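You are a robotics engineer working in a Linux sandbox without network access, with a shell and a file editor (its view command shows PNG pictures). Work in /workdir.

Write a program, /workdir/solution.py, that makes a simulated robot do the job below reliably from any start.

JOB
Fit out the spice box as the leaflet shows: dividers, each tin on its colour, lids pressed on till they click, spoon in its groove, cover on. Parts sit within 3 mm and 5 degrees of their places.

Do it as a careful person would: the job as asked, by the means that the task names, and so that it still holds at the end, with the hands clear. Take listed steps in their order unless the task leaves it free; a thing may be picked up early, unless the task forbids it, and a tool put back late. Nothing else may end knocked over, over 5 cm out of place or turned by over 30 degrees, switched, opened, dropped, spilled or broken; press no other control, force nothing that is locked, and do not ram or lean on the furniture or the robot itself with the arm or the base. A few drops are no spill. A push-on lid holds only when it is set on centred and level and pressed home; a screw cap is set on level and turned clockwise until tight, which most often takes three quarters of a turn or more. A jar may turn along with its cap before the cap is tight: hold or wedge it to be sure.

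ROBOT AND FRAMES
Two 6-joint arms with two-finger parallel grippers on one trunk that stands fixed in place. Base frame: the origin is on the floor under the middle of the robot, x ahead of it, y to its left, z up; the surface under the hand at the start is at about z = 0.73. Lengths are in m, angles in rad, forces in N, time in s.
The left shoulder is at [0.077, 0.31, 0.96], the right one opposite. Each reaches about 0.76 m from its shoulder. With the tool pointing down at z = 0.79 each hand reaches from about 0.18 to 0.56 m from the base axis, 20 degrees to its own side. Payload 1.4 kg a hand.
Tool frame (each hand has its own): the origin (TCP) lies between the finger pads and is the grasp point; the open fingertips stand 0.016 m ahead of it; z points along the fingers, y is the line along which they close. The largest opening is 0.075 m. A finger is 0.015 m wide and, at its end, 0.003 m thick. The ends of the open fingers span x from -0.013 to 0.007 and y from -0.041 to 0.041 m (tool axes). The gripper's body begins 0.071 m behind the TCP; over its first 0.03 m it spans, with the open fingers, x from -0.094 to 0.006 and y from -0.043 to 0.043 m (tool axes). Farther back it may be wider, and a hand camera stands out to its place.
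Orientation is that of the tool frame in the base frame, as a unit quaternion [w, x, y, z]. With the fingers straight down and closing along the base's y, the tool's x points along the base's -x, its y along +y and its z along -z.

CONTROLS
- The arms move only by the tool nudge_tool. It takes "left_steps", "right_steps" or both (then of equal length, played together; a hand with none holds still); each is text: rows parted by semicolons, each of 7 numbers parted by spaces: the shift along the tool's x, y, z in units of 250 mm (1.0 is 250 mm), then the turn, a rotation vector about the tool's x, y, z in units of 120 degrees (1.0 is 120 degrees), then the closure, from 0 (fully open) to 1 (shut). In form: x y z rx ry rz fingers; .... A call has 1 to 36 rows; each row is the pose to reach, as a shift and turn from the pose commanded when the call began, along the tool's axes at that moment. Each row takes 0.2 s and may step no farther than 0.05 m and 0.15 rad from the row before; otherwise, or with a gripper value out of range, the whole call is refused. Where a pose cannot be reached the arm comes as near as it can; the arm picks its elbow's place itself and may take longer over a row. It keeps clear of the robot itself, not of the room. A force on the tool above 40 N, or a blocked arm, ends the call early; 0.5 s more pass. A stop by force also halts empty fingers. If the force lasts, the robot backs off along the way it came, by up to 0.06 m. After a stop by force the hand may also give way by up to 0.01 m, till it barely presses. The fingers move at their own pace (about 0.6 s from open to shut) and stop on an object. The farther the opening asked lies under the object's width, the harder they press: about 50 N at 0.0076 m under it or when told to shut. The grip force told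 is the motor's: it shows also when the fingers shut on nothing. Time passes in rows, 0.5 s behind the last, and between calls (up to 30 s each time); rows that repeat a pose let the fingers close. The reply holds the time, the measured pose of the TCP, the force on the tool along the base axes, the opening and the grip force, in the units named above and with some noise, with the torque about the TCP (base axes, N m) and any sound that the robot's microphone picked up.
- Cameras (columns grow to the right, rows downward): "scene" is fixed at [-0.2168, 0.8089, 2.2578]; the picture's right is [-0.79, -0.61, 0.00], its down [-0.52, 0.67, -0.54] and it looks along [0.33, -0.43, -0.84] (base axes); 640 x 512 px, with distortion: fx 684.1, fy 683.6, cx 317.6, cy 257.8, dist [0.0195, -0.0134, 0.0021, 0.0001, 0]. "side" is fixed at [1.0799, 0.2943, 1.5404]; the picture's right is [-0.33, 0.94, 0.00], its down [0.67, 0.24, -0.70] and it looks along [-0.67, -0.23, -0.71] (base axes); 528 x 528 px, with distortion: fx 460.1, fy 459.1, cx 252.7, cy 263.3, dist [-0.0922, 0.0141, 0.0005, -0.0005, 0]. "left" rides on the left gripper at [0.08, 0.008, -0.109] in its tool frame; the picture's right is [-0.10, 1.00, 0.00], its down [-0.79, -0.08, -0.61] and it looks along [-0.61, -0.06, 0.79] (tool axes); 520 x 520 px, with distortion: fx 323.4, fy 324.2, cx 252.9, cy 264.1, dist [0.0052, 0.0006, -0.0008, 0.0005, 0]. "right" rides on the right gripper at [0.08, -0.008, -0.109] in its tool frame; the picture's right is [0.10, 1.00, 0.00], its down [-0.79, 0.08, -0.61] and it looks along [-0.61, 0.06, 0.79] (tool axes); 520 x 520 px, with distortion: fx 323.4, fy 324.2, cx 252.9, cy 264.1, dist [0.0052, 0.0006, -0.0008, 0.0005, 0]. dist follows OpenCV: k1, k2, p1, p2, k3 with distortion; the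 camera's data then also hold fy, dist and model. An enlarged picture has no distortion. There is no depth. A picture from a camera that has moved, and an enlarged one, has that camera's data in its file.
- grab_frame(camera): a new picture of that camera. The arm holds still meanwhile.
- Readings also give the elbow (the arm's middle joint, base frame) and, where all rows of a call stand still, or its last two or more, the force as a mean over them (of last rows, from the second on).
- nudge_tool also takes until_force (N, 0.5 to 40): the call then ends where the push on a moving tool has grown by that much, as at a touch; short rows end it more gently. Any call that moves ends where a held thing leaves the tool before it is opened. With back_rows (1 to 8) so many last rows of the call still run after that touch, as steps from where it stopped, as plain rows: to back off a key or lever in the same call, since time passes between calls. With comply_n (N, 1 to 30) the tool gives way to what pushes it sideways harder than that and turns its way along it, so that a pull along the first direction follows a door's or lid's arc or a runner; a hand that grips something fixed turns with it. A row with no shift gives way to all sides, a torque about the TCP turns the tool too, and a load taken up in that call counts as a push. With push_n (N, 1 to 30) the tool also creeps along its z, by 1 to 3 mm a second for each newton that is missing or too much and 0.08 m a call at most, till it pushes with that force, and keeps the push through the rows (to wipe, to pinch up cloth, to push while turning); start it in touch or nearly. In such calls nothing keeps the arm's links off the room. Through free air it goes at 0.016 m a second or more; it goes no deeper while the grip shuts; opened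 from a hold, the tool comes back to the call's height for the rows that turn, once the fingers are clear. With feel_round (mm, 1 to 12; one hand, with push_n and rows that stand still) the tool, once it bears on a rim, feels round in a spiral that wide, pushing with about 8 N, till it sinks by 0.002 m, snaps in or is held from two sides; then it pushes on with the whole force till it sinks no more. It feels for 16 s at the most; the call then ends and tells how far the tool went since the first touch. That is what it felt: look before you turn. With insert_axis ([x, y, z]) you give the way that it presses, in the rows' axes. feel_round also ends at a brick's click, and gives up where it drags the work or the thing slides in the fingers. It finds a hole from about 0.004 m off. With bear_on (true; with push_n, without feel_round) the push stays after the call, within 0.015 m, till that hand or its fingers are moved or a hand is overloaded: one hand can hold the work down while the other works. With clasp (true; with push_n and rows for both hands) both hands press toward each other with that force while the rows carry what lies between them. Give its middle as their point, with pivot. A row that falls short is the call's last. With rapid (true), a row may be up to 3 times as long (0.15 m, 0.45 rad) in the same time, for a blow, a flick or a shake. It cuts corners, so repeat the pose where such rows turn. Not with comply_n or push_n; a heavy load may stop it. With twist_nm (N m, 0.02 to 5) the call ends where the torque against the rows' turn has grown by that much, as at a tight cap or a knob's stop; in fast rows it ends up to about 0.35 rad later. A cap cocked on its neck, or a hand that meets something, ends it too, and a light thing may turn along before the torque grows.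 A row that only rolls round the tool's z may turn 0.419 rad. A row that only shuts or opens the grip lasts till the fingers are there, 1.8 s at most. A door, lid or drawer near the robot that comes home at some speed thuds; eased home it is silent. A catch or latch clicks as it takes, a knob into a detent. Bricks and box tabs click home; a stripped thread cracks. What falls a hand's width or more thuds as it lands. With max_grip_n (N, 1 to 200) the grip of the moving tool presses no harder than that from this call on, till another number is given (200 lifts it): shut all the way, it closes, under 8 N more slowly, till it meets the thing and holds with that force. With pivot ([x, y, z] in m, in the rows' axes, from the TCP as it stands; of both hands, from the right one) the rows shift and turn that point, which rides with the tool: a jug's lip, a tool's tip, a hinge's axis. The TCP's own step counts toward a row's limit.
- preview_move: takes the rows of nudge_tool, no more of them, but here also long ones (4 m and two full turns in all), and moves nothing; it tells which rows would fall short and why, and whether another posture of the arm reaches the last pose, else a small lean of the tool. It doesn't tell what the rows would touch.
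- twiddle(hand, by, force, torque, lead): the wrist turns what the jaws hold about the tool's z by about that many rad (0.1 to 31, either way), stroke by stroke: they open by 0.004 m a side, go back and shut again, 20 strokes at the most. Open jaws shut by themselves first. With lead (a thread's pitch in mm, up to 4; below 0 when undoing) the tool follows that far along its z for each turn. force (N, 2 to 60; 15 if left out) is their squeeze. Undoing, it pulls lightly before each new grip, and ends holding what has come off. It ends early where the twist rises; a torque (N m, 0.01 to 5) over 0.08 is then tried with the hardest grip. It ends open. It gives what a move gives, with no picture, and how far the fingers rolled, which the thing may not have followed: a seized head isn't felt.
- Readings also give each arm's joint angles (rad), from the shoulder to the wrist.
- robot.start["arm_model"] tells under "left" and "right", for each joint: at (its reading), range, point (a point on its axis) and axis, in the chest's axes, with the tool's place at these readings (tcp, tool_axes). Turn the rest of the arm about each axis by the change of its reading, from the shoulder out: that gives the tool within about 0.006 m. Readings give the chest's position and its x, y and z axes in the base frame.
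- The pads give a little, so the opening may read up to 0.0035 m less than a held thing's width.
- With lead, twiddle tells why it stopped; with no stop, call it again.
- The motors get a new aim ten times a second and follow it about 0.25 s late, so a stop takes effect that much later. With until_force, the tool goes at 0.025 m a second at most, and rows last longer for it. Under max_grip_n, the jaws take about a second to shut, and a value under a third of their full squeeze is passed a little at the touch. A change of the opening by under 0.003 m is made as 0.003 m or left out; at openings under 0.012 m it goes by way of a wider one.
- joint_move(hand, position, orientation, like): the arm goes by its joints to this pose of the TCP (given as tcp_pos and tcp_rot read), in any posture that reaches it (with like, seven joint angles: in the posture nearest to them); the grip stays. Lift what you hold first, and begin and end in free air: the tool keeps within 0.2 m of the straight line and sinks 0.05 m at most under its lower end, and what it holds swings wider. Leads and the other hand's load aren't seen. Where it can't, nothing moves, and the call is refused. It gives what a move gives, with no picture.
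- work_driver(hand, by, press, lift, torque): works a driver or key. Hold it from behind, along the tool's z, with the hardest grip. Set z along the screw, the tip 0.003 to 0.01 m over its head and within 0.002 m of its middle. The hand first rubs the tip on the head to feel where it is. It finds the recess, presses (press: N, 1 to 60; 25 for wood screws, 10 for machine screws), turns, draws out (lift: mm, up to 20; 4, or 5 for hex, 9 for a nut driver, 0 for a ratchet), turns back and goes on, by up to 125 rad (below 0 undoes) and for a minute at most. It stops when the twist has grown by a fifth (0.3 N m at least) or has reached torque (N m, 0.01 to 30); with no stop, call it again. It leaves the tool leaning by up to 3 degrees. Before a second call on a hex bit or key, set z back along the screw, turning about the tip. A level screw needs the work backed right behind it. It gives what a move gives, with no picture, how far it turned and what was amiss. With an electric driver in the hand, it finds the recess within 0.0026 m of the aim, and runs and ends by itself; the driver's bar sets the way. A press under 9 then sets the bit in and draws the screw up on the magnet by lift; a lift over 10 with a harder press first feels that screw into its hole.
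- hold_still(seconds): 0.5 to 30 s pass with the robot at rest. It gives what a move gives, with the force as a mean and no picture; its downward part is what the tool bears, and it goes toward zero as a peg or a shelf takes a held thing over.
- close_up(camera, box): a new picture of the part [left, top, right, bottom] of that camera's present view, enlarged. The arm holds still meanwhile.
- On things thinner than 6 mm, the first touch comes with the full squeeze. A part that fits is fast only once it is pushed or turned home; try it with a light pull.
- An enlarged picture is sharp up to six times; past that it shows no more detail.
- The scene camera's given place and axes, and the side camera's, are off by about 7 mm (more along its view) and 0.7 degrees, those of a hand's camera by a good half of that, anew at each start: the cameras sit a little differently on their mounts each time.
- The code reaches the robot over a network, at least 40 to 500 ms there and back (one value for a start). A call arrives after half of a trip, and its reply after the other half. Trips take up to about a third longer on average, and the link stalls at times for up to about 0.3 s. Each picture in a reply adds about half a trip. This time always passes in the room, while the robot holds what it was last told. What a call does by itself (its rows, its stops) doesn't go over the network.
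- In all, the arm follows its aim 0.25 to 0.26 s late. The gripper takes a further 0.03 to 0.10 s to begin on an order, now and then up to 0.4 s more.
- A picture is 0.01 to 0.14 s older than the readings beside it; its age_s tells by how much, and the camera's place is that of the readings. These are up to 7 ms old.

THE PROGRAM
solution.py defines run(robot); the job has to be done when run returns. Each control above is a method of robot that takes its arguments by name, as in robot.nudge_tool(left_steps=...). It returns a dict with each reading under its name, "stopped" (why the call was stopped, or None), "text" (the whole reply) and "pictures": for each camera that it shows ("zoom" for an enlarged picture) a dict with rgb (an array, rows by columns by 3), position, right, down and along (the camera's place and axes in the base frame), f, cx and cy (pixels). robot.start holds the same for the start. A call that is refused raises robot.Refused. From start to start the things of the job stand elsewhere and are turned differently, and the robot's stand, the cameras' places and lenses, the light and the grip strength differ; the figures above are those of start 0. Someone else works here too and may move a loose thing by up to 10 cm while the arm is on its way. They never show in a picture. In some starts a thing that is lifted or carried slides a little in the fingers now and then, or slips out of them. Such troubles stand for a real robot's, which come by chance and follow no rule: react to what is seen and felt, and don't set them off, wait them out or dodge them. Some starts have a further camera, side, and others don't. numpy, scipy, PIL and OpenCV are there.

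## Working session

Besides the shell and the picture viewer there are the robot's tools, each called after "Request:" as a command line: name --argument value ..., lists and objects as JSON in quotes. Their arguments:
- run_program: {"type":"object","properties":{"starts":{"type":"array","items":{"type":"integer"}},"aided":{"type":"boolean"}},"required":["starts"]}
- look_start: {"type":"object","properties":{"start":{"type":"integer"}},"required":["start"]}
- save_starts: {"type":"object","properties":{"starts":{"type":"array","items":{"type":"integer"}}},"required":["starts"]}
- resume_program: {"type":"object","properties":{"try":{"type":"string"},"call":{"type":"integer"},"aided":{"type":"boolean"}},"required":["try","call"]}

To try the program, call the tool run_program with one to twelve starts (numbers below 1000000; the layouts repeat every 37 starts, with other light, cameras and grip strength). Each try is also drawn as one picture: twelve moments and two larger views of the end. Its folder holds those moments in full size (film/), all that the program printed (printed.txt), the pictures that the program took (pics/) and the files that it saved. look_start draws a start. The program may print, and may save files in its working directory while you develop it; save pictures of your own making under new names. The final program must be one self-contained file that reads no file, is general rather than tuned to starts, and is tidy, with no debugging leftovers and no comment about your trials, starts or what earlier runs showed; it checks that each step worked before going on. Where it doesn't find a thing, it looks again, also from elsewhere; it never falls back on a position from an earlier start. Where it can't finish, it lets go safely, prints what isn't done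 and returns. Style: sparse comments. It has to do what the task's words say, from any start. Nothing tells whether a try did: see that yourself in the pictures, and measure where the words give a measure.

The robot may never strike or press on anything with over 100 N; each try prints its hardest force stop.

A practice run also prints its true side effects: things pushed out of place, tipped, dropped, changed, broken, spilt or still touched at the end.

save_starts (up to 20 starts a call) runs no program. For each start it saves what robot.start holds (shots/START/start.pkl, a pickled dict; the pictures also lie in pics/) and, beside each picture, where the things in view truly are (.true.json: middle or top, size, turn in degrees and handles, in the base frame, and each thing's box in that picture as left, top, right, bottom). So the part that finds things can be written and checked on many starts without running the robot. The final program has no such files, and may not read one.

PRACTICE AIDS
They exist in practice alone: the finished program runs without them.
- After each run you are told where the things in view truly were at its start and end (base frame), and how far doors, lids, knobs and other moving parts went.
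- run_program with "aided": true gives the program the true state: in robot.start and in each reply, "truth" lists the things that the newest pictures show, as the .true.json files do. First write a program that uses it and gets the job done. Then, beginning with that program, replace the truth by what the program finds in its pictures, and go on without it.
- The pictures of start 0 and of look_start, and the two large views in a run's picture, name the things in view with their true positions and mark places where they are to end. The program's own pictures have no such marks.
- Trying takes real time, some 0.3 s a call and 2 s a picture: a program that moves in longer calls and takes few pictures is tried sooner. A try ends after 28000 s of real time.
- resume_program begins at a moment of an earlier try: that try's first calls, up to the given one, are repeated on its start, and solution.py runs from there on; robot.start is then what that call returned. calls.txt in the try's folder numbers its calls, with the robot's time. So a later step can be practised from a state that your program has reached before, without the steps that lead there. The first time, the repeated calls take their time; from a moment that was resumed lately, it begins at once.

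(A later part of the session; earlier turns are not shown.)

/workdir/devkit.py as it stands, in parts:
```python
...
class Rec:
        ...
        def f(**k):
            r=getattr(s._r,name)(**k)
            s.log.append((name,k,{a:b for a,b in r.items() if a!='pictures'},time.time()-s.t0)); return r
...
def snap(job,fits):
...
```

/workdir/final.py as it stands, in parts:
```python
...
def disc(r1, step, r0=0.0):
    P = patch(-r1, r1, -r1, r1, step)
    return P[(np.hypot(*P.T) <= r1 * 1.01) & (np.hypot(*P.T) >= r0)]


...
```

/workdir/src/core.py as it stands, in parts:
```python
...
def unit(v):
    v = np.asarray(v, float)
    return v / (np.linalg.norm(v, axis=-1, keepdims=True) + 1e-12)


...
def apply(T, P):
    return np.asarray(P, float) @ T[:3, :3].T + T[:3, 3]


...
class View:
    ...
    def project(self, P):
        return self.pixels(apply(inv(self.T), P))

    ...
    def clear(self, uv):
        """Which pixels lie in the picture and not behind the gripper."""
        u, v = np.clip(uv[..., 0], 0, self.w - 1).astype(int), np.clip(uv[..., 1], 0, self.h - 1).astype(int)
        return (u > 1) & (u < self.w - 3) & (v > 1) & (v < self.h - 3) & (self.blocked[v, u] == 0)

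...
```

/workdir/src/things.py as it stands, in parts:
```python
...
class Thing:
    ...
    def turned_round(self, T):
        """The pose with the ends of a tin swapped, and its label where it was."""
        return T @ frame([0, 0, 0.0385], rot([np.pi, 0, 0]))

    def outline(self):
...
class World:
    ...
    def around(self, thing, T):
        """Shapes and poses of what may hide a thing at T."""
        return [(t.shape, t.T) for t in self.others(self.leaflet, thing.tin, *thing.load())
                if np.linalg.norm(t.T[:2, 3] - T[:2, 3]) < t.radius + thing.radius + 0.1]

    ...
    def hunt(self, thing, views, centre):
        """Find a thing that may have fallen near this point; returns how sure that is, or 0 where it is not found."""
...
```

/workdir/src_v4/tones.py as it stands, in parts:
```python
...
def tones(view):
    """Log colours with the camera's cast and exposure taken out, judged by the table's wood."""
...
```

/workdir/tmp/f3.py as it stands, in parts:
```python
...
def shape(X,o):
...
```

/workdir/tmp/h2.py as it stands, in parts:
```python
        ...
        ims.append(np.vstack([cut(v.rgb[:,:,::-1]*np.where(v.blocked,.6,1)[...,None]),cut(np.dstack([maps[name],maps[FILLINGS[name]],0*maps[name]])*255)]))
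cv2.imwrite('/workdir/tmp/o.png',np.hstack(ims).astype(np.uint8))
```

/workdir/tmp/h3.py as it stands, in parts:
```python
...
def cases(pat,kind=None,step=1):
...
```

```bash
cd /workdir; cat src/fit.py src/tones.py
```

```text
from core import *  #dev

ANY, SKIP = np.zeros(3), np.full(3, np.nan)
LIGHTER = unit([1, 1, 1])
WARMER = unit([0.55, 0.2, -0.75])


class Shape:
    """A thing's edges and solids in its own frame.

    An edge has a face on its left and one on its right, and an expected change of log colour:
    `rim` from the thing to what lies behind it, `crease` from the left face to the right one.
    """

    def __init__(self):
        self.rows = np.zeros((0, 7, 3))
        self.walls, self.blocks, self.drums = [], [], []
        self.trust = 1.0

    def add(self, *columns):
        self.rows = np.concatenate([self.rows, np.stack(np.broadcast_arrays(*columns, self.trust), 1)])

    def line(self, a, b, left=UP, right=UP, rim=SKIP, crease=SKIP, step=0.004):
        a, b = np.asarray(a, float), np.asarray(b, float)
        n = max(2, round(np.linalg.norm(b - a) / step))
        self.add(a + np.outer((np.arange(n) + 0.5) / n, b - a), unit(b - a), left, right, rim, crease)

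    def outline(self, corners, z, rim=SKIP, crease=SKIP, face="top", step=0.004):
        """A level polygon, anticlockwise: a solid's top or foot, a hole's mouth, or paint."""
        for a, b in zip(corners, np.roll(corners, -1, 0)):
            a, b = np.r_[a, z], np.r_[b, z]
            self.line(a, b, *self.faces(face, unit(np.cross(b - a, UP))), rim, crease, step)

    def corners(self, corners, z0, z1, rim):
        """The upright edges of a prism, where they stand against what lies behind it."""
        sides = unit(np.cross(np.insert(np.roll(corners, -1, 0) - corners, 2, 0, 1), UP))
        for at, before, after in zip(corners, np.roll(sides, 1, 0), sides):
            self.line(np.r_[at, z0], np.r_[at, z1], before, after, rim, step=0.002)

    def ring(self, r, z, rim=SKIP, crease=SKIP, face="top", at=(0, 0), n=48):
        a = np.linspace(0, 2 * np.pi, n, endpoint=False)
        out = np.column_stack([np.cos(a), np.sin(a), 0 * a])
        self.add(np.r_[at, z] + r * out, np.cross(UP, out), *self.faces(face, out), rim, crease)

    @staticmethod
    def faces(face, out):
        slope = 0.8 * out + 0.6 * UP
        return {"top": (UP, out), "foot": (out, -UP), "mouth": (-out, UP), "paint": (UP, UP), "band": (out, out),
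                "above slope": (UP, slope), "below slope": (slope, out)}[face]

    def block(self, low, high):
        self.blocks.append((low, high))

    def edges(self, eye):
        """Points, tangents, expected contrasts and weights of the edges that face the eye."""
        P, D, left, right, rim, crease, trust = self.rows.transpose(1, 0, 2)
        look = unit(eye - P)
        a, b = np.sum(left * look, 1, keepdims=True), np.sum(right * look, 1, keepdims=True)
        want = np.where((a > 0) & (b > 0), crease, np.where(a > 0, rim, -rim))
        ok = (np.maximum(a, b)[:, 0] > 0.12) & ~np.isnan(want[:, 0])
        parts = [(P[ok], D[ok], want[ok], trust[ok, 0])]
        for r, z0, z1, rim in self.walls:
            far = np.hypot(*eye[:2])
            for side in (1, -1) if far > 1.5 * r else ():
                a = np.arctan2(eye[1], eye[0]) + side * np.arccos(r / far)
                P = np.array([[r * np.cos(a), r * np.sin(a), z] for z in np.arange(z0, z1, 0.0015)])
                parts.append((P, np.tile(side * UP, (len(P), 1)), np.tile(rim, (len(P), 1)), np.ones(len(P))))
        return [np.concatenate(c) for c in zip(*parts)]

    def hides(self, eye, P, grow=0.0):
        """Which of the points P lie behind one of the solids."""
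        d = P - eye
        d = np.where(np.abs(d) < 1e-9, 1e-9, d)
        end = 1 - 0.0003 / np.linalg.norm(d, axis=1)
        hidden = np.zeros(len(P), bool)
        for low, high in self.blocks:
            t0, t1 = (np.subtract(low, grow) - eye) / d, (np.add(high, grow) - eye) / d
            hidden |= np.maximum(np.minimum(t0, t1).max(1), 0) < np.minimum(np.maximum(t0, t1).min(1), end)
        for r, z0, z1 in self.drums:
            a, b = np.sum(d[:, :2] ** 2, 1), d[:, :2] @ eye[:2]
            root = np.sqrt(np.maximum(b * b - a * (eye[:2] @ eye[:2] - (r + grow) ** 2), 0))
            t0, t1 = (z0 - grow - eye[2]) / d[:, 2], (z1 + grow - eye[2]) / d[:, 2]
            enter = np.maximum((-b - root) / a, np.minimum(t0, t1))
            hidden |= np.maximum(enter, 0) < np.minimum(np.minimum((-b + root) / a, np.maximum(t0, t1)), end)
        return hidden

    def distance(self, P):
        """How far each of the points P lies outside the solids."""
        gaps = [np.maximum(low - P, P - high) for low, high in self.blocks]
        gaps += [np.column_stack([np.hypot(P[:, 0], P[:, 1]) - r, np.maximum(z0 - P[:, 2], P[:, 2] - z1)])
                 for r, z0, z1 in self.drums]
        return np.min([np.linalg.norm(np.maximum(g, 0), axis=1) + np.minimum(g.max(1), 0) for g in gaps], 0)


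class Group:
    """Shapes that keep their poses to each other."""

    def __init__(self, parts):
        self.parts = parts

    def edges(self, eye):
        found = []
        for shape, T in self.parts:
            P, D, want, trust = shape.edges(apply(inv(T), eye))
            found.append((apply(T, P), D @ T[:3, :3].T, want, trust))
        return [np.concatenate(c) for c in zip(*found)]

    def hides(self, eye, P, grow=0.0):
        return np.any([shape.hides(apply(inv(T), eye), apply(inv(T), P), grow) for shape, T in self.parts], 0)


class Trace:
    """A shape's visible edges in one view, with the picture's contrast across each of them."""

    def __init__(self, view, shape, T, others, reach):
        self.view = view
        eye = apply(inv(T), view.T[:3, 3])
        P, D, want, trust = shape.edges(eye)
        W = apply(T, P)
        ok = (apply(inv(view.T), W)[:, 2] > 0.02) & view.clear(view.project(W)) & ~shape.hides(eye, P, -0.0001)
        for other, pose in others:
            ok[ok] = ~other.hides(apply(inv(pose), view.T[:3, 3]), apply(inv(pose), W[ok]), 0.001)
        along = view.project(apply(T, P + 1e-4 * D)) - view.project(W)
        scale = view.f[0] / np.linalg.norm(P - eye, axis=1)
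        ok &= np.linalg.norm(along, axis=1) > 2e-5 * scale
        self.P, self.trust, self.scale, want, along = P[ok], trust[ok], scale[ok], want[ok], unit(along[ok])
        self.uv, self.normal = view.project(W[ok]), np.column_stack([-along[:, 1], along[:, 0]])
        if not ok.any():
            return
        self.span = int(np.clip(reach * np.median(self.scale), 3, 70))
        self.steps = np.arange(-self.span, self.span + 1.0)
        at = self.uv[:, None] + self.normal[:, None] * np.arange(-self.span - 2, self.span + 3)[:, None]
        strip = sum(view.sample(at + k * along[:, None]) for k in (-1.5, -0.5, 0.5, 1.5)) / 4
        self.slope = strip[:, 2:] - strip[:, :-2]
        logs = np.log(strip + 12)
        change = logs[:, 3:-1] - logs[:, 1:-3]
        score = np.where(want.any(1)[:, None], np.einsum("nsc,nc->ns", change, want), np.linalg.norm(change, axis=2))
        self.score = np.maximum(score, 0) * view.clear(at[:, 2:-2])

    def jacobian(self, T):
        """How each edge moves across itself, in pixels, with a twist of the thing."""
        C = inv(self.view.T) @ T
        X, n = apply(C, self.P), self.normal * self.view.f
        g = np.column_stack([n, -np.sum(n * X[:, :2], 1) / X[:, 2]]) / X[:, 2:] @ C[:3, :3]
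        return np.hstack([g, np.cross(self.P, g)])

    def match(self, faint):
        s, i = self.score, np.arange(len(self.P))
        peak = (s >= np.roll(s, 1, 1)) & (s >= np.roll(s, -1, 1)) & (s > faint)
        best = np.argmax(peak * s ** 0.5 * np.exp(-1.5 * (self.steps / self.span) ** 2), 1)
        self.found = peak[i, best] & (np.abs(self.steps[best]) < self.span)
        line = np.einsum("nsc,nc->ns", self.slope, unit(self.slope[i, best + 1]))
        a, b, c = line[i, best], line[i, best + 1], line[i, best + 2]
        fine = np.clip(0.5 * (c - a) / np.maximum(2 * b - a - c, 1e-3), -0.8, 0.8)
        self.seen = self.uv + self.normal * (self.steps[best] + fine)[:, None]
        self.weight = self.found * self.trust * np.minimum(s[i, best] / (3 * faint), 1)

    def miss(self, T):
        return np.sum((self.seen - self.view.project(apply(T, self.P))) * self.normal, 1)


class Fit:
    """The pose T that lays a shape's edges on those in the views, near a guess.

    The guess's spread `sigma` and the range to `search` are twists of the frame `about`, given in the shape's.
    """

    def __init__(self, views, shape, guess, sigma, others=(), search=None, reach=(0.003, 0.0015, 0.001), faint=0.05,
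                 about=np.eye(4)):
        R = about[:3, :3]
        self.basis = np.block([[R, np.cross(about[:3, 3], R.T).T], [0 * R, R]])
        self.T, self.support, self.count, self.sought, self.info = guess, 0.0, 0, 0, np.zeros((6, 6))
        self.look = lambda r: [t for t in (Trace(v, shape, self.T, others, r) for v in views) if len(t.P)]
        if search is not None:
            self.search(np.asarray(search, float))
        prior = np.linalg.inv(self.basis * np.square(sigma) @ self.basis.T)
        for r in reach:
            self.traces = self.look(r)
            if not self.traces:
                self.support = self.count = 0
                return
            for t in self.traces:
                t.match(faint)
            weight = np.concatenate([t.weight for t in self.traces])
            span = np.concatenate([np.full(len(t.P), t.span) for t in self.traces])
            J = np.vstack([t.jacobian(self.T) for t in self.traces])
            for soft in (0.4, 0.3, 0.2, 0.15, 0.15):
                miss = np.concatenate([t.miss(self.T) for t in self.traces])
                w = weight / (1 + (miss / (soft * span)) ** 2) ** 2
                self.info = (J.T * w) @ J
                pull = (J.T * w) @ miss - prior @ untwist(inv(guess) @ self.T)
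                self.T = self.T @ twist(np.linalg.solve(self.info + prior, pull))
        self.good = (weight > 0) & (np.abs(miss) < np.maximum(0.3 * span, 0.9))
        self.support, self.count, self.sought = self.good.mean(), int(self.good.sum()), len(self.good)
        self.spread = np.sqrt(np.diag(np.linalg.inv(self.info + prior)))

    def search(self, half):
        """Move to the best pose on a grid of this half width in each of the six freedoms."""
        traces = self.look(0.001)
        if not traces:
            return
        lever = np.r_[1, 1, 1, np.full(3, max(np.linalg.norm(t.P, axis=1).max() for t in traces))]
        used = np.count_nonzero(half)
        cell = max((np.prod(2 * (half * lever)[half > 0]) / 6000) ** (1 / used), 0.0005)
        axes = [np.linspace(-h, h, 1 + 2 * int(np.ceil(h * k / cell))) for h, k in zip(half, lever)]
        grid = np.stack(np.meshgrid(*axes), -1).reshape(-1, 6).astype(np.float32)
        total = np.zeros(len(grid))
        for t in self.look(np.linalg.norm(half * lever) + 0.001):
            score = (t.score / (t.score + 0.2)).astype(np.float32)
            wide = int(cell * np.median(t.scale) / 2)
            score = cv2.dilate(score, np.ones((1, 2 * wide + 1), np.uint8))
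            score = np.pad(score, ((0, 0), (1, 1)))
            J = (t.jacobian(self.T) @ self.basis).astype(np.float32)
            for i in range(len(J)):
                total += score[i, np.clip(grid @ J[i] + t.span + 1.5, 0, 2 * t.span + 2).astype(int)]
        best = np.argmax(total * (1 - 0.03 * np.sum((grid / np.maximum(half, 1e-9)) ** 2, 1)))
        self.T = self.T @ twist(self.basis @ grid[best])
from core import *  #dev

# Log colour of each material: red less green, blue less green, green less the table's; then their spreads.
MATERIALS = {
    "table": (0.16, -0.29, 0.0, 0.06, 0.09, 0.6),
    "red": (0.9, -0.1, -0.9, 0.28, 0.15, 0.6),
    "yellow": (0.19, -1.15, -0.1, 0.12, 0.35, 0.7),
    "green": (-0.55, -0.53, -0.3, 0.3, 0.2, 0.6),
    "blue": (-0.33, 0.45, -0.55, 0.25, 0.25, 0.6),
    "purple": (0.35, 0.52, -0.75, 0.18, 0.28, 0.6),
    "black": (0.02, -0.01, -1.0, 0.09, 0.12, 0.5),
    "felt": (0.9, 0.2, -1.1, 0.3, 0.15, 0.6),
    "brown": (0.36, -0.17, -0.75, 0.15, 0.1, 0.45),
    "steel": (-0.02, 0.0, 0.05, 0.08, 0.1, 0.5),
    "paper": (0.01, -0.03, 0.1, 0.07, 0.1, 0.5),
    "knob": (0.0, 0.0, -0.85, 0.1, 0.12, 0.3),
    "brass": (0.18, -0.75, 0.0, 0.15, 0.25, 0.7),
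    "cinnamon": (0.45, -0.26, -0.68, 0.08, 0.08, 0.35),
    "ginger": (0.18, -0.38, -0.08, 0.05, 0.06, 0.35),
    "seeds": (-0.05, -0.5, -0.18, 0.09, 0.09, 0.45),
    "pepper": (0.05, -0.02, -1.12, 0.06, 0.07, 0.35),
    "cloves": (0.21, -0.07, -1.05, 0.06, 0.07, 0.35),
}
FILLINGS = {"red": "cinnamon", "yellow": "ginger", "green": "seeds", "blue": "seeds", "black": "pepper",
            "purple": "cloves"}


def tones(view):
    """Log colours with the camera's cast and exposure taken out, judged by the table's wood."""
    logs = np.log(cv2.GaussianBlur(view.img, (0, 0), 0.8) + 10)
    out = np.dstack([logs[..., 0] - logs[..., 1], logs[..., 2] - logs[..., 1], logs[..., 1]])
    some = out[::4, ::4][(view.blocked[::4, ::4] == 0) & (view.img[::4, ::4].max(2) < 250)]
    some, wood = some[some[:, 2] > np.log(70)], np.array([0.16, -0.29, np.log(140)])
    found = wood
    for radius in (0.2, 0.12, 0.1):
        near = some[np.linalg.norm(some[:, :2] - found[:2], axis=1) < radius]
        found = np.median(near, 0) if len(near) > 150 else found
    return (out - found + [*wood[:2], 0]).astype(np.float32)


def likeness(view, material, pixels):
    """How like a material these pixels are; the table is bare where it shows no edges."""
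    if view.tones is None:
        colours = tones(view)
        light = cv2.GaussianBlur(colours[..., 2], (0, 0), 1.2)
        edges = cv2.dilate(np.abs(light - cv2.GaussianBlur(light, (0, 0), 3)), np.ones((5, 5), np.uint8))
        view.tones = np.dstack([colours, edges]).reshape(-1, 4).astype(np.float16)
    seen = view.tones[pixels].astype(np.float32)
    m = np.array(MATERIALS["table" if material == "bare" else material], np.float32)
    like = 1 / (1 + (np.sum(((seen[:, :3] - m[:3]) / m[3:]) ** 2, 1) / 2) ** 3)
    return like / (1 + (seen[:, 3] / 0.05) ** 4) if material == "bare" else like
```

```bash
cd /workdir; cat tmp/h1.py | head -40; cat > tmp/h4.py <<'E'
from tmp.h3 import *
ims=[]
for d,c,W,th,V,centre,tr in cases(sys.argv[1],'tin',int(sys.argv[2])):
    t=tr[0]
    if t['tilt']<45 or np.linalg.norm(np.subtract(t['centre'],centre)[:2])>.12: continue
    for v in V:
        uv=v.project(np.array([t['centre']]))[0].astype(int); im=np.pad(v.img,((60,60),(60,60),(0,0)))[uv[1]+15:uv[1]+105,uv[0]+15:uv[0]+105]
        if im.shape[:2]==(90,90): ims.append(cv2.resize(im.astype(np.uint8),(225,225),interpolation=cv2.INTER_CUBIC))
    print(d,c,th.name,t['centre'],t['yaw'],t['tilt'])
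while len(ims)%6: ims.append(0*ims[0])
cv2.imwrite('tmp/o.png',np.vstack([np.hstack(ims[i:i+6]) for i in range(0,len(ims),6)])[:,:,::-1])
E
./py tmp/h4.py '045_start*' 4
```

```text
from tmp.rp import *; from tmp.ck import at
import sys
NAMES=dict(red='cinnamon',yellow='ginger',green='cardamom',blue='fennel',black='pepper',purple='cloves')
def views_at(J,run,c,n=2):
    P=Player(glob.glob(f'/workdir/runs/{run}*')[0]); out=[]
    for i in sorted(P.pic):
        if i+P.base<=c and P.L[i][0]=='grab_frame': out.append(i)
    V=[]
    for i in out[-n:]:
        v=View(loadpic(P.pic[i])); a=J.arms[P.L[i][1]['camera']=='right']; a.skew=np.eye(4); v.arm=a; v.opening=0; a.place(v); V.append(v)
    return V,P.L[out[-1]][2].get('truth')
if __name__=='__main__':
  os.chdir('/workdir/tmp')
  for run,ck,name,c in [a.split(',') for a in sys.argv[1:]]:
    J=at(run,ck); W=J.world; th=[t for t in W.parts if t.name.startswith(name)][0]; V,tr=views_at(J,run,int(c)); W.take(th); th.last=None
    tt=[t for t in tr if NAMES.get(name,name) in t['name']][0]; print(run,tt['centre'],tt['yaw'],tt['tilt']); W.tried=[]; t0=time.time()
    print(W.hunt(th,V,np.array(tt['centre'])+[.03,-.02,0]),th.astray,'%.1fs'%(time.time()-t0))
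    for score, worth, gap, T, fits in W.tried: print("   guess %.2f %.2f gap %.0f" % (score, worth, gap * 1e3), apply(T,[0,0,.021 if th.kind=='tin' else .003]) * 1e3, "tilt %.0f yaw %.0f" % (np.degrees(np.arccos(T[2, 2])),np.degrees(yaw_of(T))), *["%.2f/%d" % (f.support, f.count) for f in fits])
045_start0 153 red tin [0.404, -0.052, 0.761] -83.0 56
045_start1 149 red tin [0.34, -0.134, 0.754] -26.0 90
045_start1 165 red tin [0.34, -0.134, 0.754] -26.0 90
045_start1 181 red tin [0.34, -0.134, 0.754] -26.0 90
045_start1 197 red tin [0.34, -0.134, 0.754] -26.0 90
045_start12 159 red tin [0.349, -0.022, 0.754] -156.0 90
045_start12 181 red tin [0.349, -0.022, 0.754] -156.0 90
045_start12 197 red tin [0.349, -0.022, 0.754] -156.0 90
045_start14 165 red tin [0.424, 0.01, 0.753] -5.0 90
045_start14 181 red tin [0.424, 0.01, 0.753] -5.0 90
045_start14 197 red tin [0.424, 0.01, 0.753] -5.0 90
045_start3 168 red tin [0.56, -0.151, 0.754] 102.0 90
045_start3 184 red tin [0.56, -0.151, 0.754] 102.0 90
045_start3 200 red tin [0.56, -0.151, 0.754] 102.0 90
045_start6 248 blue tin [0.396, -0.105, 0.754] 20.0 90
045_start7 186 yellow tin [0.41, 0.077, 0.764] -1.0 90
045_start7 202 yellow tin [0.41, 0.077, 0.764] -1.0 90
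045_start7 218 yellow tin [0.41, 0.077, 0.764] -1.0 90
045_start7 234 yellow tin [0.41, 0.077, 0.764] -1.0 90
```

View /workdir/tmp/o.png

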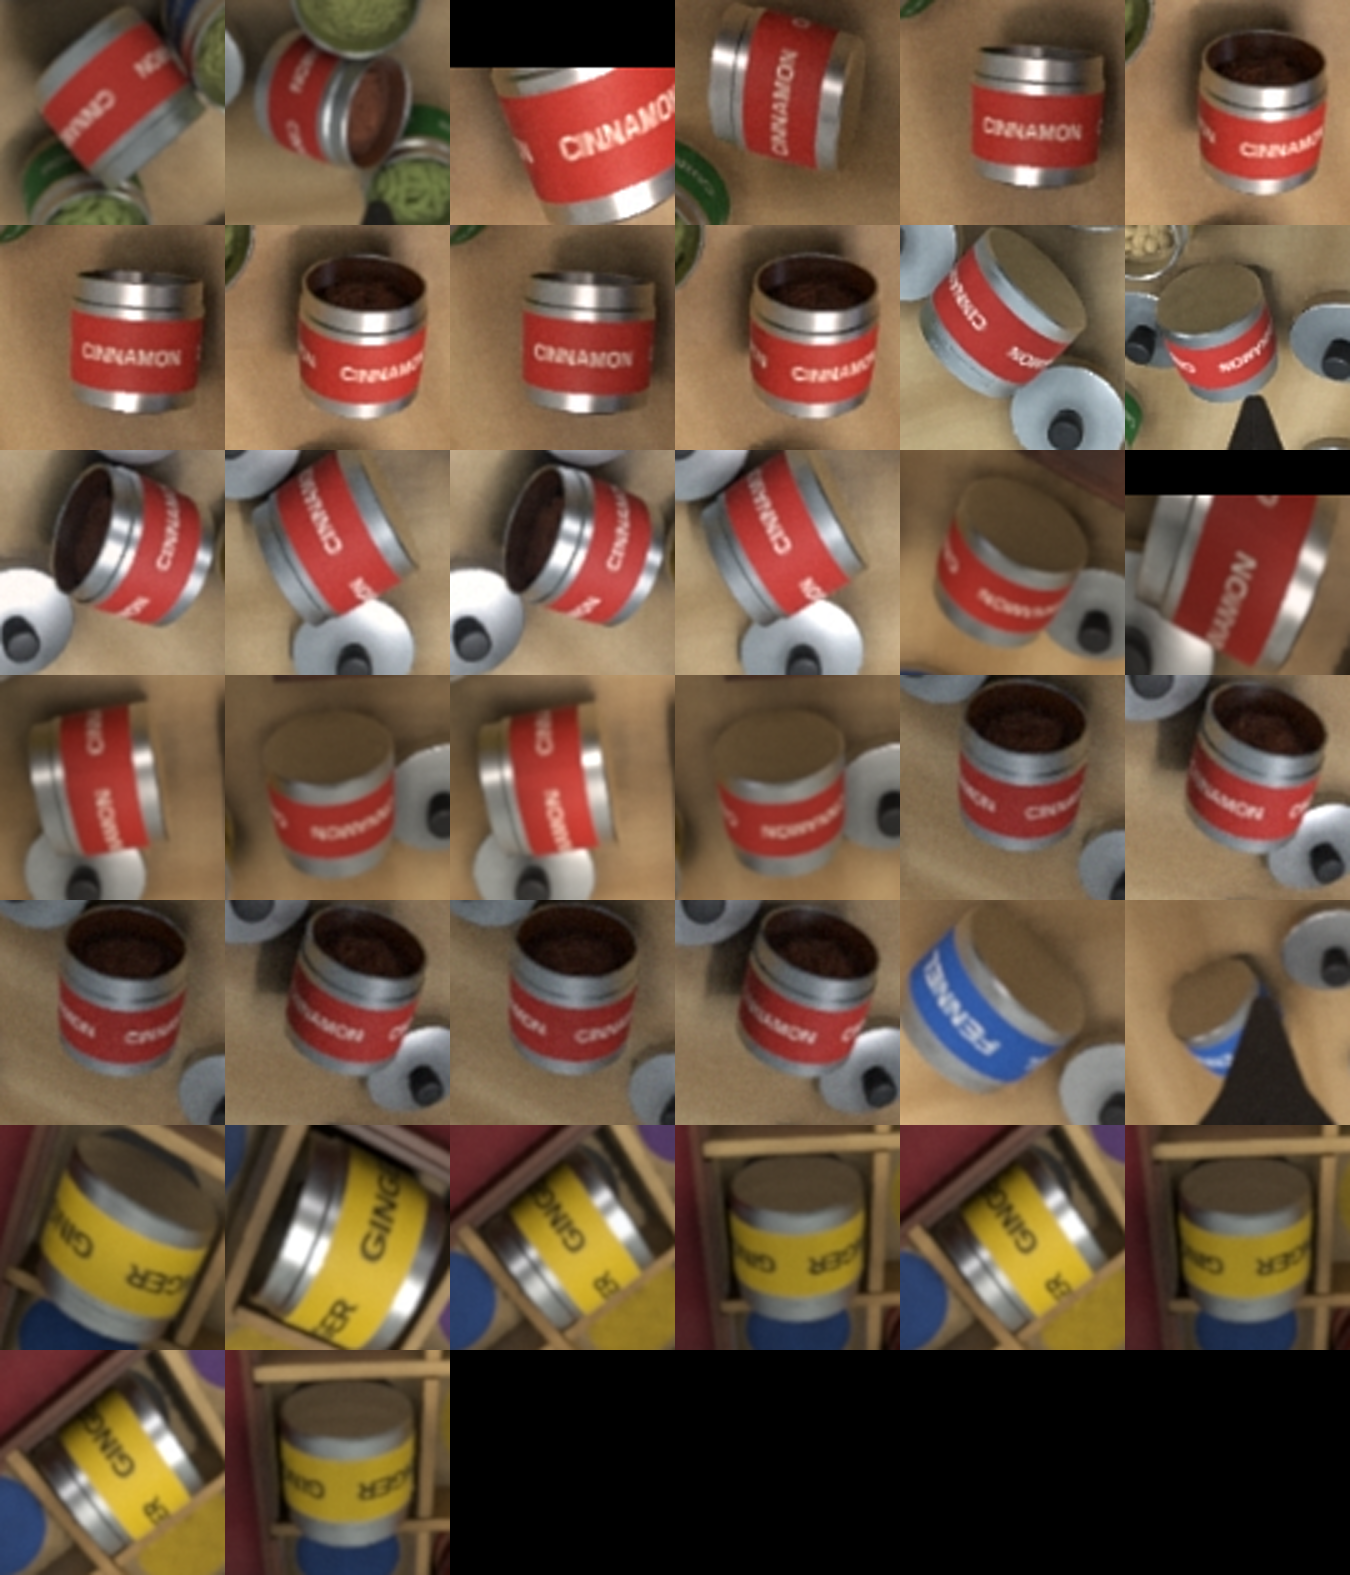

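```bash
cd /workdir; cat > tmp/h5.py <<'E'
from tmp.h3 import *
import tones as tn
for d,c,W,th,V,centre,tr in cases('045_start*','tin',3):
    t=tr[0]
    if t['tilt']<80 or np.linalg.norm(np.subtract(t['centre'],centre)[:2])>.12: continue
    W.tried=[]; sure=W.hunt(th,V,centre)
    if not sure or th.T[2,2]>.5: print(d,c,'miss'); continue
    a=np.radians(t['yaw']-90); ax=np.array([np.cos(a),np.sin(a),0]); T=th.T; ok=T[:3,2]@ax>0
    if not ok: T=th.turned_round(T)
    print(d,c,th.name,'ok' if ok else 'WRONG',end=' ')
    sh=th.outline(); sg=np.r_[FALLEN[:5],.001]/5
    for X in (T,th.turned_round(T)):
        X=Fit(V,sh,X,sg*5,W.around(th,X),[0.002, 0.002, 0.002, 0.05, 0.05, 0],(0.004,0.003,0.002)).T
        print(' '.join('%d/%d'%(f.count,f.sought) for f in [Fit([v],sh,X,sg,W.around(th,X)) for v in V]),end=' | ')
    for v in V:
        col=tn.tones(v)
        for z,s in ((0,-1),(.0416,1)):
            P=apply(T,np.insert(disc(.016,.003),2,z,1)); cs=s*T[:3,2]@unit(v.T[:3,3]-P.mean(0))
            if cs<.1: continue
            uv=v.project(P); m=v.clear(uv)>0
            if m.sum()<10: continue
            x=col[np.rint(uv[m,1]).astype(int),np.rint(uv[m,0]).astype(int)]
            print('base' if s<0 else 'MOUTH','%.2f'%cs,' '.join('%.2f'%q for q in np.median(x,0)),'sd %.2f'%(np.subtract(*np.percentile(x[:,2],[85,15]))),end='; ')
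    print()
E
./py tmp/h5.py
```

```text
045_start1 149 red tin ok 49/69 86/115 | 47/84 78/178 | base 0.12 0.18 -0.34 -0.55 sd 0.07; 
045_start1 161 red tin ok 63/125 101/171 | 52/110 59/127 | MOUTH 0.43 0.41 -0.27 -1.56 sd 0.43; 
045_start1 173 red tin ok 59/123 96/167 | 51/109 54/125 | MOUTH 0.10 0.01 -0.03 -0.65 sd 0.66; MOUTH 0.44 0.43 -0.28 -1.63 sd 0.43; 
045_start1 185 red tin ok 67/124 110/169 | 54/110 58/124 | MOUTH 0.10 0.04 -0.05 -0.75 sd 0.70; MOUTH 0.44 0.43 -0.27 -1.60 sd 0.49; 
045_start1 197 red tin ok 64/124 103/167 | 54/110 59/125 | MOUTH 0.10 0.03 -0.04 -0.65 sd 0.70; MOUTH 0.44 0.41 -0.25 -1.59 sd 0.40; 
045_start12 159 red tin WRONG 50/188 74/168 | 84/133 59/118 | MOUTH 0.35 0.18 -0.35 -0.64 sd 0.26; MOUTH 0.65 0.17 -0.34 -0.37 sd 0.05; 
045_start12 177 red tin WRONG 65/133 59/133 | 104/188 67/113 | base 0.43 0.33 -0.14 -1.37 sd 0.44; 
045_start12 189 red tin ok 66/129 49/109 | 82/184 36/110 | base 0.60 0.31 -0.13 -1.41 sd 0.67; 
045_start12 201 miss
045_start14 165 red tin ok 62/129 39/68 | 70/184 35/74 | base 0.65 0.16 -0.30 -0.53 sd 0.08; 
045_start14 177 red tin ok 80/113 68/129 | 57/182 72/184 | base 0.12 0.17 -0.26 -0.24 sd 0.12; base 0.59 0.16 -0.30 -0.58 sd 0.05; 
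045_start14 189 red tin ok 77/126 63/129 | 57/184 79/184 | base 0.14 0.17 -0.27 -0.25 sd 0.11; base 0.60 0.16 -0.30 -0.58 sd 0.06; 
045_start14 201 red tin ok 77/111 92/132 | 46/136 76/184 | base 0.53 0.16 -0.31 -0.57 sd 0.05; 
045_start3 164 red tin WRONG 75/129 64/132 | 108/188 107/188 | base 0.54 0.44 -0.25 -1.58 sd 0.44; base 0.49 0.45 -0.26 -1.54 sd 0.51; 
045_start3 176 red tin WRONG 72/129 60/130 | 110/184 103/186 | base 0.58 0.46 -0.26 -1.58 sd 0.43; base 0.53 0.47 -0.26 -1.53 sd 0.46; 
045_start3 188 red tin WRONG 73/129 62/133 | 109/186 109/188 | base 0.53 0.45 -0.26 -1.55 sd 0.46; base 0.49 0.48 -0.27 -1.58 sd 0.47; 
045_start3 200 red tin ok 74/129 51/129 | 114/184 112/184 | base 0.66 0.46 -0.26 -1.63 sd 0.41; base 0.57 0.43 -0.25 -1.48 sd 0.50; 
045_start6 248 miss
045_start7 186 yellow tin ok 74/133 69/149 | 38/178 41/103 | base 0.31 0.15 -0.24 -0.67 sd 0.10; MOUTH 0.20 0.13 -0.24 -1.11 sd 0.71; 
045_start7 198 yellow tin ok 56/90 70/123 | 48/91 49/152 | base 0.44 0.16 -0.25 -0.55 sd 0.05; 
045_start7 210 yellow tin ok 51/90 64/123 | 38/90 46/158 | base 0.49 0.16 -0.25 -0.55 sd 0.06; 
045_start7 222 yellow tin ok 53/90 66/121 | 38/91 69/158 | base 0.46 0.16 -0.25 -0.54 sd 0.05; 
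045_start7 234 yellow tin ok 53/94 71/125 | 44/91 46/155 | base 0.44 0.16 -0.25 -0.55 sd 0.06; 
```

```bash
cd /workdir; cat > tmp/h6.py <<'E'
from tmp.h3 import *
from devkit import snap
for d,c,W,th,V,centre,tr in cases(sys.argv[1],'tin',1):
    t=tr[0]
    if np.linalg.norm(np.subtract(t['centre'],centre)[:2])>.12 or not int(sys.argv[2])<=c<=int(sys.argv[3]): continue
    W.tried=[]; sure=W.hunt(th,V,centre); print(d,c,th.name,t['centre'],t['tilt'],sure, 'seat',(W.box.T@th.seat)[:3,3]*1e3)
    for score, worth, gap, T, fits in W.tried: print("   guess %.2f %.2f gap %.0f" % (score, worth, gap * 1e3), apply(T,[0,0,.021]) * 1e3, "tilt %.0f" % (np.degrees(np.arccos(T[2, 2]))), *["%d/%d" % (f.count, f.sought) for f in fits])
    class J: 
        class link:
            class robot: count=staticmethod(lambda:c)
    os.chdir('/workdir/tmp'); snap(J,max(W.tried,key=lambda t:t[1])[4])
E
./py tmp/h6.py 045_start6 0 330; grep -E "cost|TROUBLE|find|DROP" runs/045_start6/notes.txt | tail -32
```

```text
045_start6 248 blue tin [0.396, -0.105, 0.754] 90 0.0 seat [444.7  36.  740. ]
   guess 0.70 0.10 gap 1 [440.4  41.3 762.5] tilt 9 21/148 24/140
   guess 0.80 0.00 gap -12 [551.6 157.7 742.5] tilt 34 5/8 0/0
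   guess 0.80 0.00 gap -11 [542.3 151.9 752.5] tilt 33 11/16 0/0
   guess 0.78 0.26 gap -5 [516.1 137.8 781. ] tilt 35 39/96 0/0
   guess 0.77 0.00 gap -14 [550.2 152.9 754.8] tilt 55 34/55 0/0
   guess 0.77 0.23 gap -8 [536.2 142.6 770.3] tilt 42 36/101 0/0
   guess 0.76 0.26 gap -13 [527.9 145.1 777.8] tilt 39 50/128 0/0
TROUBLE the left hand has lost its hold c 243
 find blue tin 0 2 0.00 0.00 False c 248
 find blue tin 1 4 0.00 0.00 False c 252
 find blue tin 2 6 0.00 0.00 False c 256
 find blue tin 3 8 0.00 0.20 True c 260
blue tin left relay cost 3.10 lean 45 bend 0.65 2.56 t 537.4 call 260
TROUBLE the blue tin is not where it was c 262
 find blue tin 0 2 0.00 0.00 False c 267
 find blue tin 1 4 0.00 0.00 False c 271
 find blue tin 2 6 0.00 0.00 False c 275
 find blue tin 3 8 0.00 0.23 True c 279
blue tin left relay cost 4.91 lean 50 bend 0.70 2.38 t 601.7 call 279
TROUBLE the blue tin is not where it was c 281
 find blue tin 0 2 0.00 0.00 False c 286
 find blue tin 1 4 0.00 0.00 False c 290
 find blue tin 2 6 0.00 0.00 False c 294
 find blue tin 3 8 0.00 0.25 True c 298
blue tin right relay cost 5.69 lean 50 bend 0.63 1.55 t 665.8 call 298
TROUBLE the blue tin is not where it was c 301
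 find blue tin 0 2 0.00 0.00 False c 307
 find blue tin 1 4 0.00 0.00 False c 311
 find blue tin 2 6 0.00 0.00 False c 315
 find blue tin 3 8 0.00 0.22 True c 319
blue tin left relay cost 5.55 lean 50 bend 0.59 2.38 t 738.6 call 319
TROUBLE the blue tin is not where it was c 323
 find blue tin 0 2 0.00 0.43 True c 329
blue tin right relay cost 3.35 lean 45 bend 1.59 2.10 t 769.1 call 329
TROUBLE a finger stands on something beside the blue tin c 334
blue tin right relay cost 4.68 lean 45 bend 1.58 2.10 t 797.0 call 335
TROUBLE a finger stands on something beside the blue tin c 339
blue tin right relay cost 5.60 lean 55 bend 1.44 1.64 t 812.4 call 340
blue tin left final cost 0.50 lean 10 bend 1.91 1.04 t 846.8 call 352
```

```bash
cd /workdir; cat > tmp/h7.py <<'E'
from tmp.h3 import *
for d,c,W,th,V,centre,tr in cases(sys.argv[1],None,1):
    if c!=int(sys.argv[2]): continue
    print(centre,tr[-1:], [v.T[:3,3]*1e3 for v in V])
    cv2.imwrite('tmp/o.png',np.hstack([v.img*(1-.4*(v.blocked>0))[...,None] for v in V]).astype(np.uint8)[:,:,::-1])
E
./py tmp/h7.py 045_start6 248; for s in 0 10 15; do grep -E "cost|TROUBLE|find|DROP" runs/045_start$s/notes.txt | tail -n +4 | head -14; echo; done
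```

```text
[0.4 0.  0.7] [{'name': 'fennel tin', 'centre': [0.396, -0.105, 0.754], 'size': [0.047, 0.047, 0.042], 'yaw': 20.0, 'tilt': 90, 'foot_top_z': [0.721, 0.786]}] [array([ 303.1,   40. , 1035.8]), array([ 451.7,  181.5, 1015.8])]
red tin right relay cost 0.03 lean 5 bend 1.12 1.23 t 290.1 call 139
DROP red tin c 147
TROUBLE the right hand has lost its hold c 148
 find red tin 0 2 0.00 0.51 True c 153
red tin left final cost 13.08 lean 30 bend 1.95 1.05 t 324.5 call 153
TROUBLE the fingers do not get to the red tin c 161
red tin left final cost 16.28 lean 35 bend 2.04 1.19 t 353.9 call 162
TROUBLE the red tin is not where it was c 166
 find red tin 0 2 0.23 0.63 True c 172
red tin left final cost 1.20 lean 25 bend 0.94 0.89 t 381.8 call 172

red tin right relay cost 0.01 lean 0 bend 1.88 1.23 t 327.5 call 147
red tin left final cost 0.40 lean 15 bend 1.64 0.99 t 360.2 call 158
yellow tin right relay cost 1.20 lean 35 bend 0.68 2.04 t 416.2 call 187
yellow tin left final cost 0.23 lean 10 bend 1.53 1.00 t 451.6 call 200
green tin right relay cost 0.01 lean 0 bend 1.64 1.23 t 502.1 call 225
green tin left final cost 0.21 lean 10 bend 1.52 1.11 t 533.8 call 236
blue tin left final cost 0.21 lean 5 bend 2.03 1.08 t 592.8 call 265
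DROP blue tin c 272
TROUBLE the left hand has lost its hold c 273
 find blue tin 0 2 0.55 0.49 False c 279
blue tin left final cost 0.21 lean 5 bend 1.92 1.08 t 625.9 call 279

red tin left final cost 0.66 lean 20 bend 1.96 0.94 t 290.6 call 140
yellow tin right relay cost 0.06 lean 0 bend 2.08 1.11 t 345.9 call 171
DROP yellow tin c 179
TROUBLE the right hand has lost its hold c 180
 find yellow tin 0 2 0.61 0.62 False c 186
yellow tin left final cost 0.40 lean 15 bend 1.75 0.98 t 388.4 call 186
```

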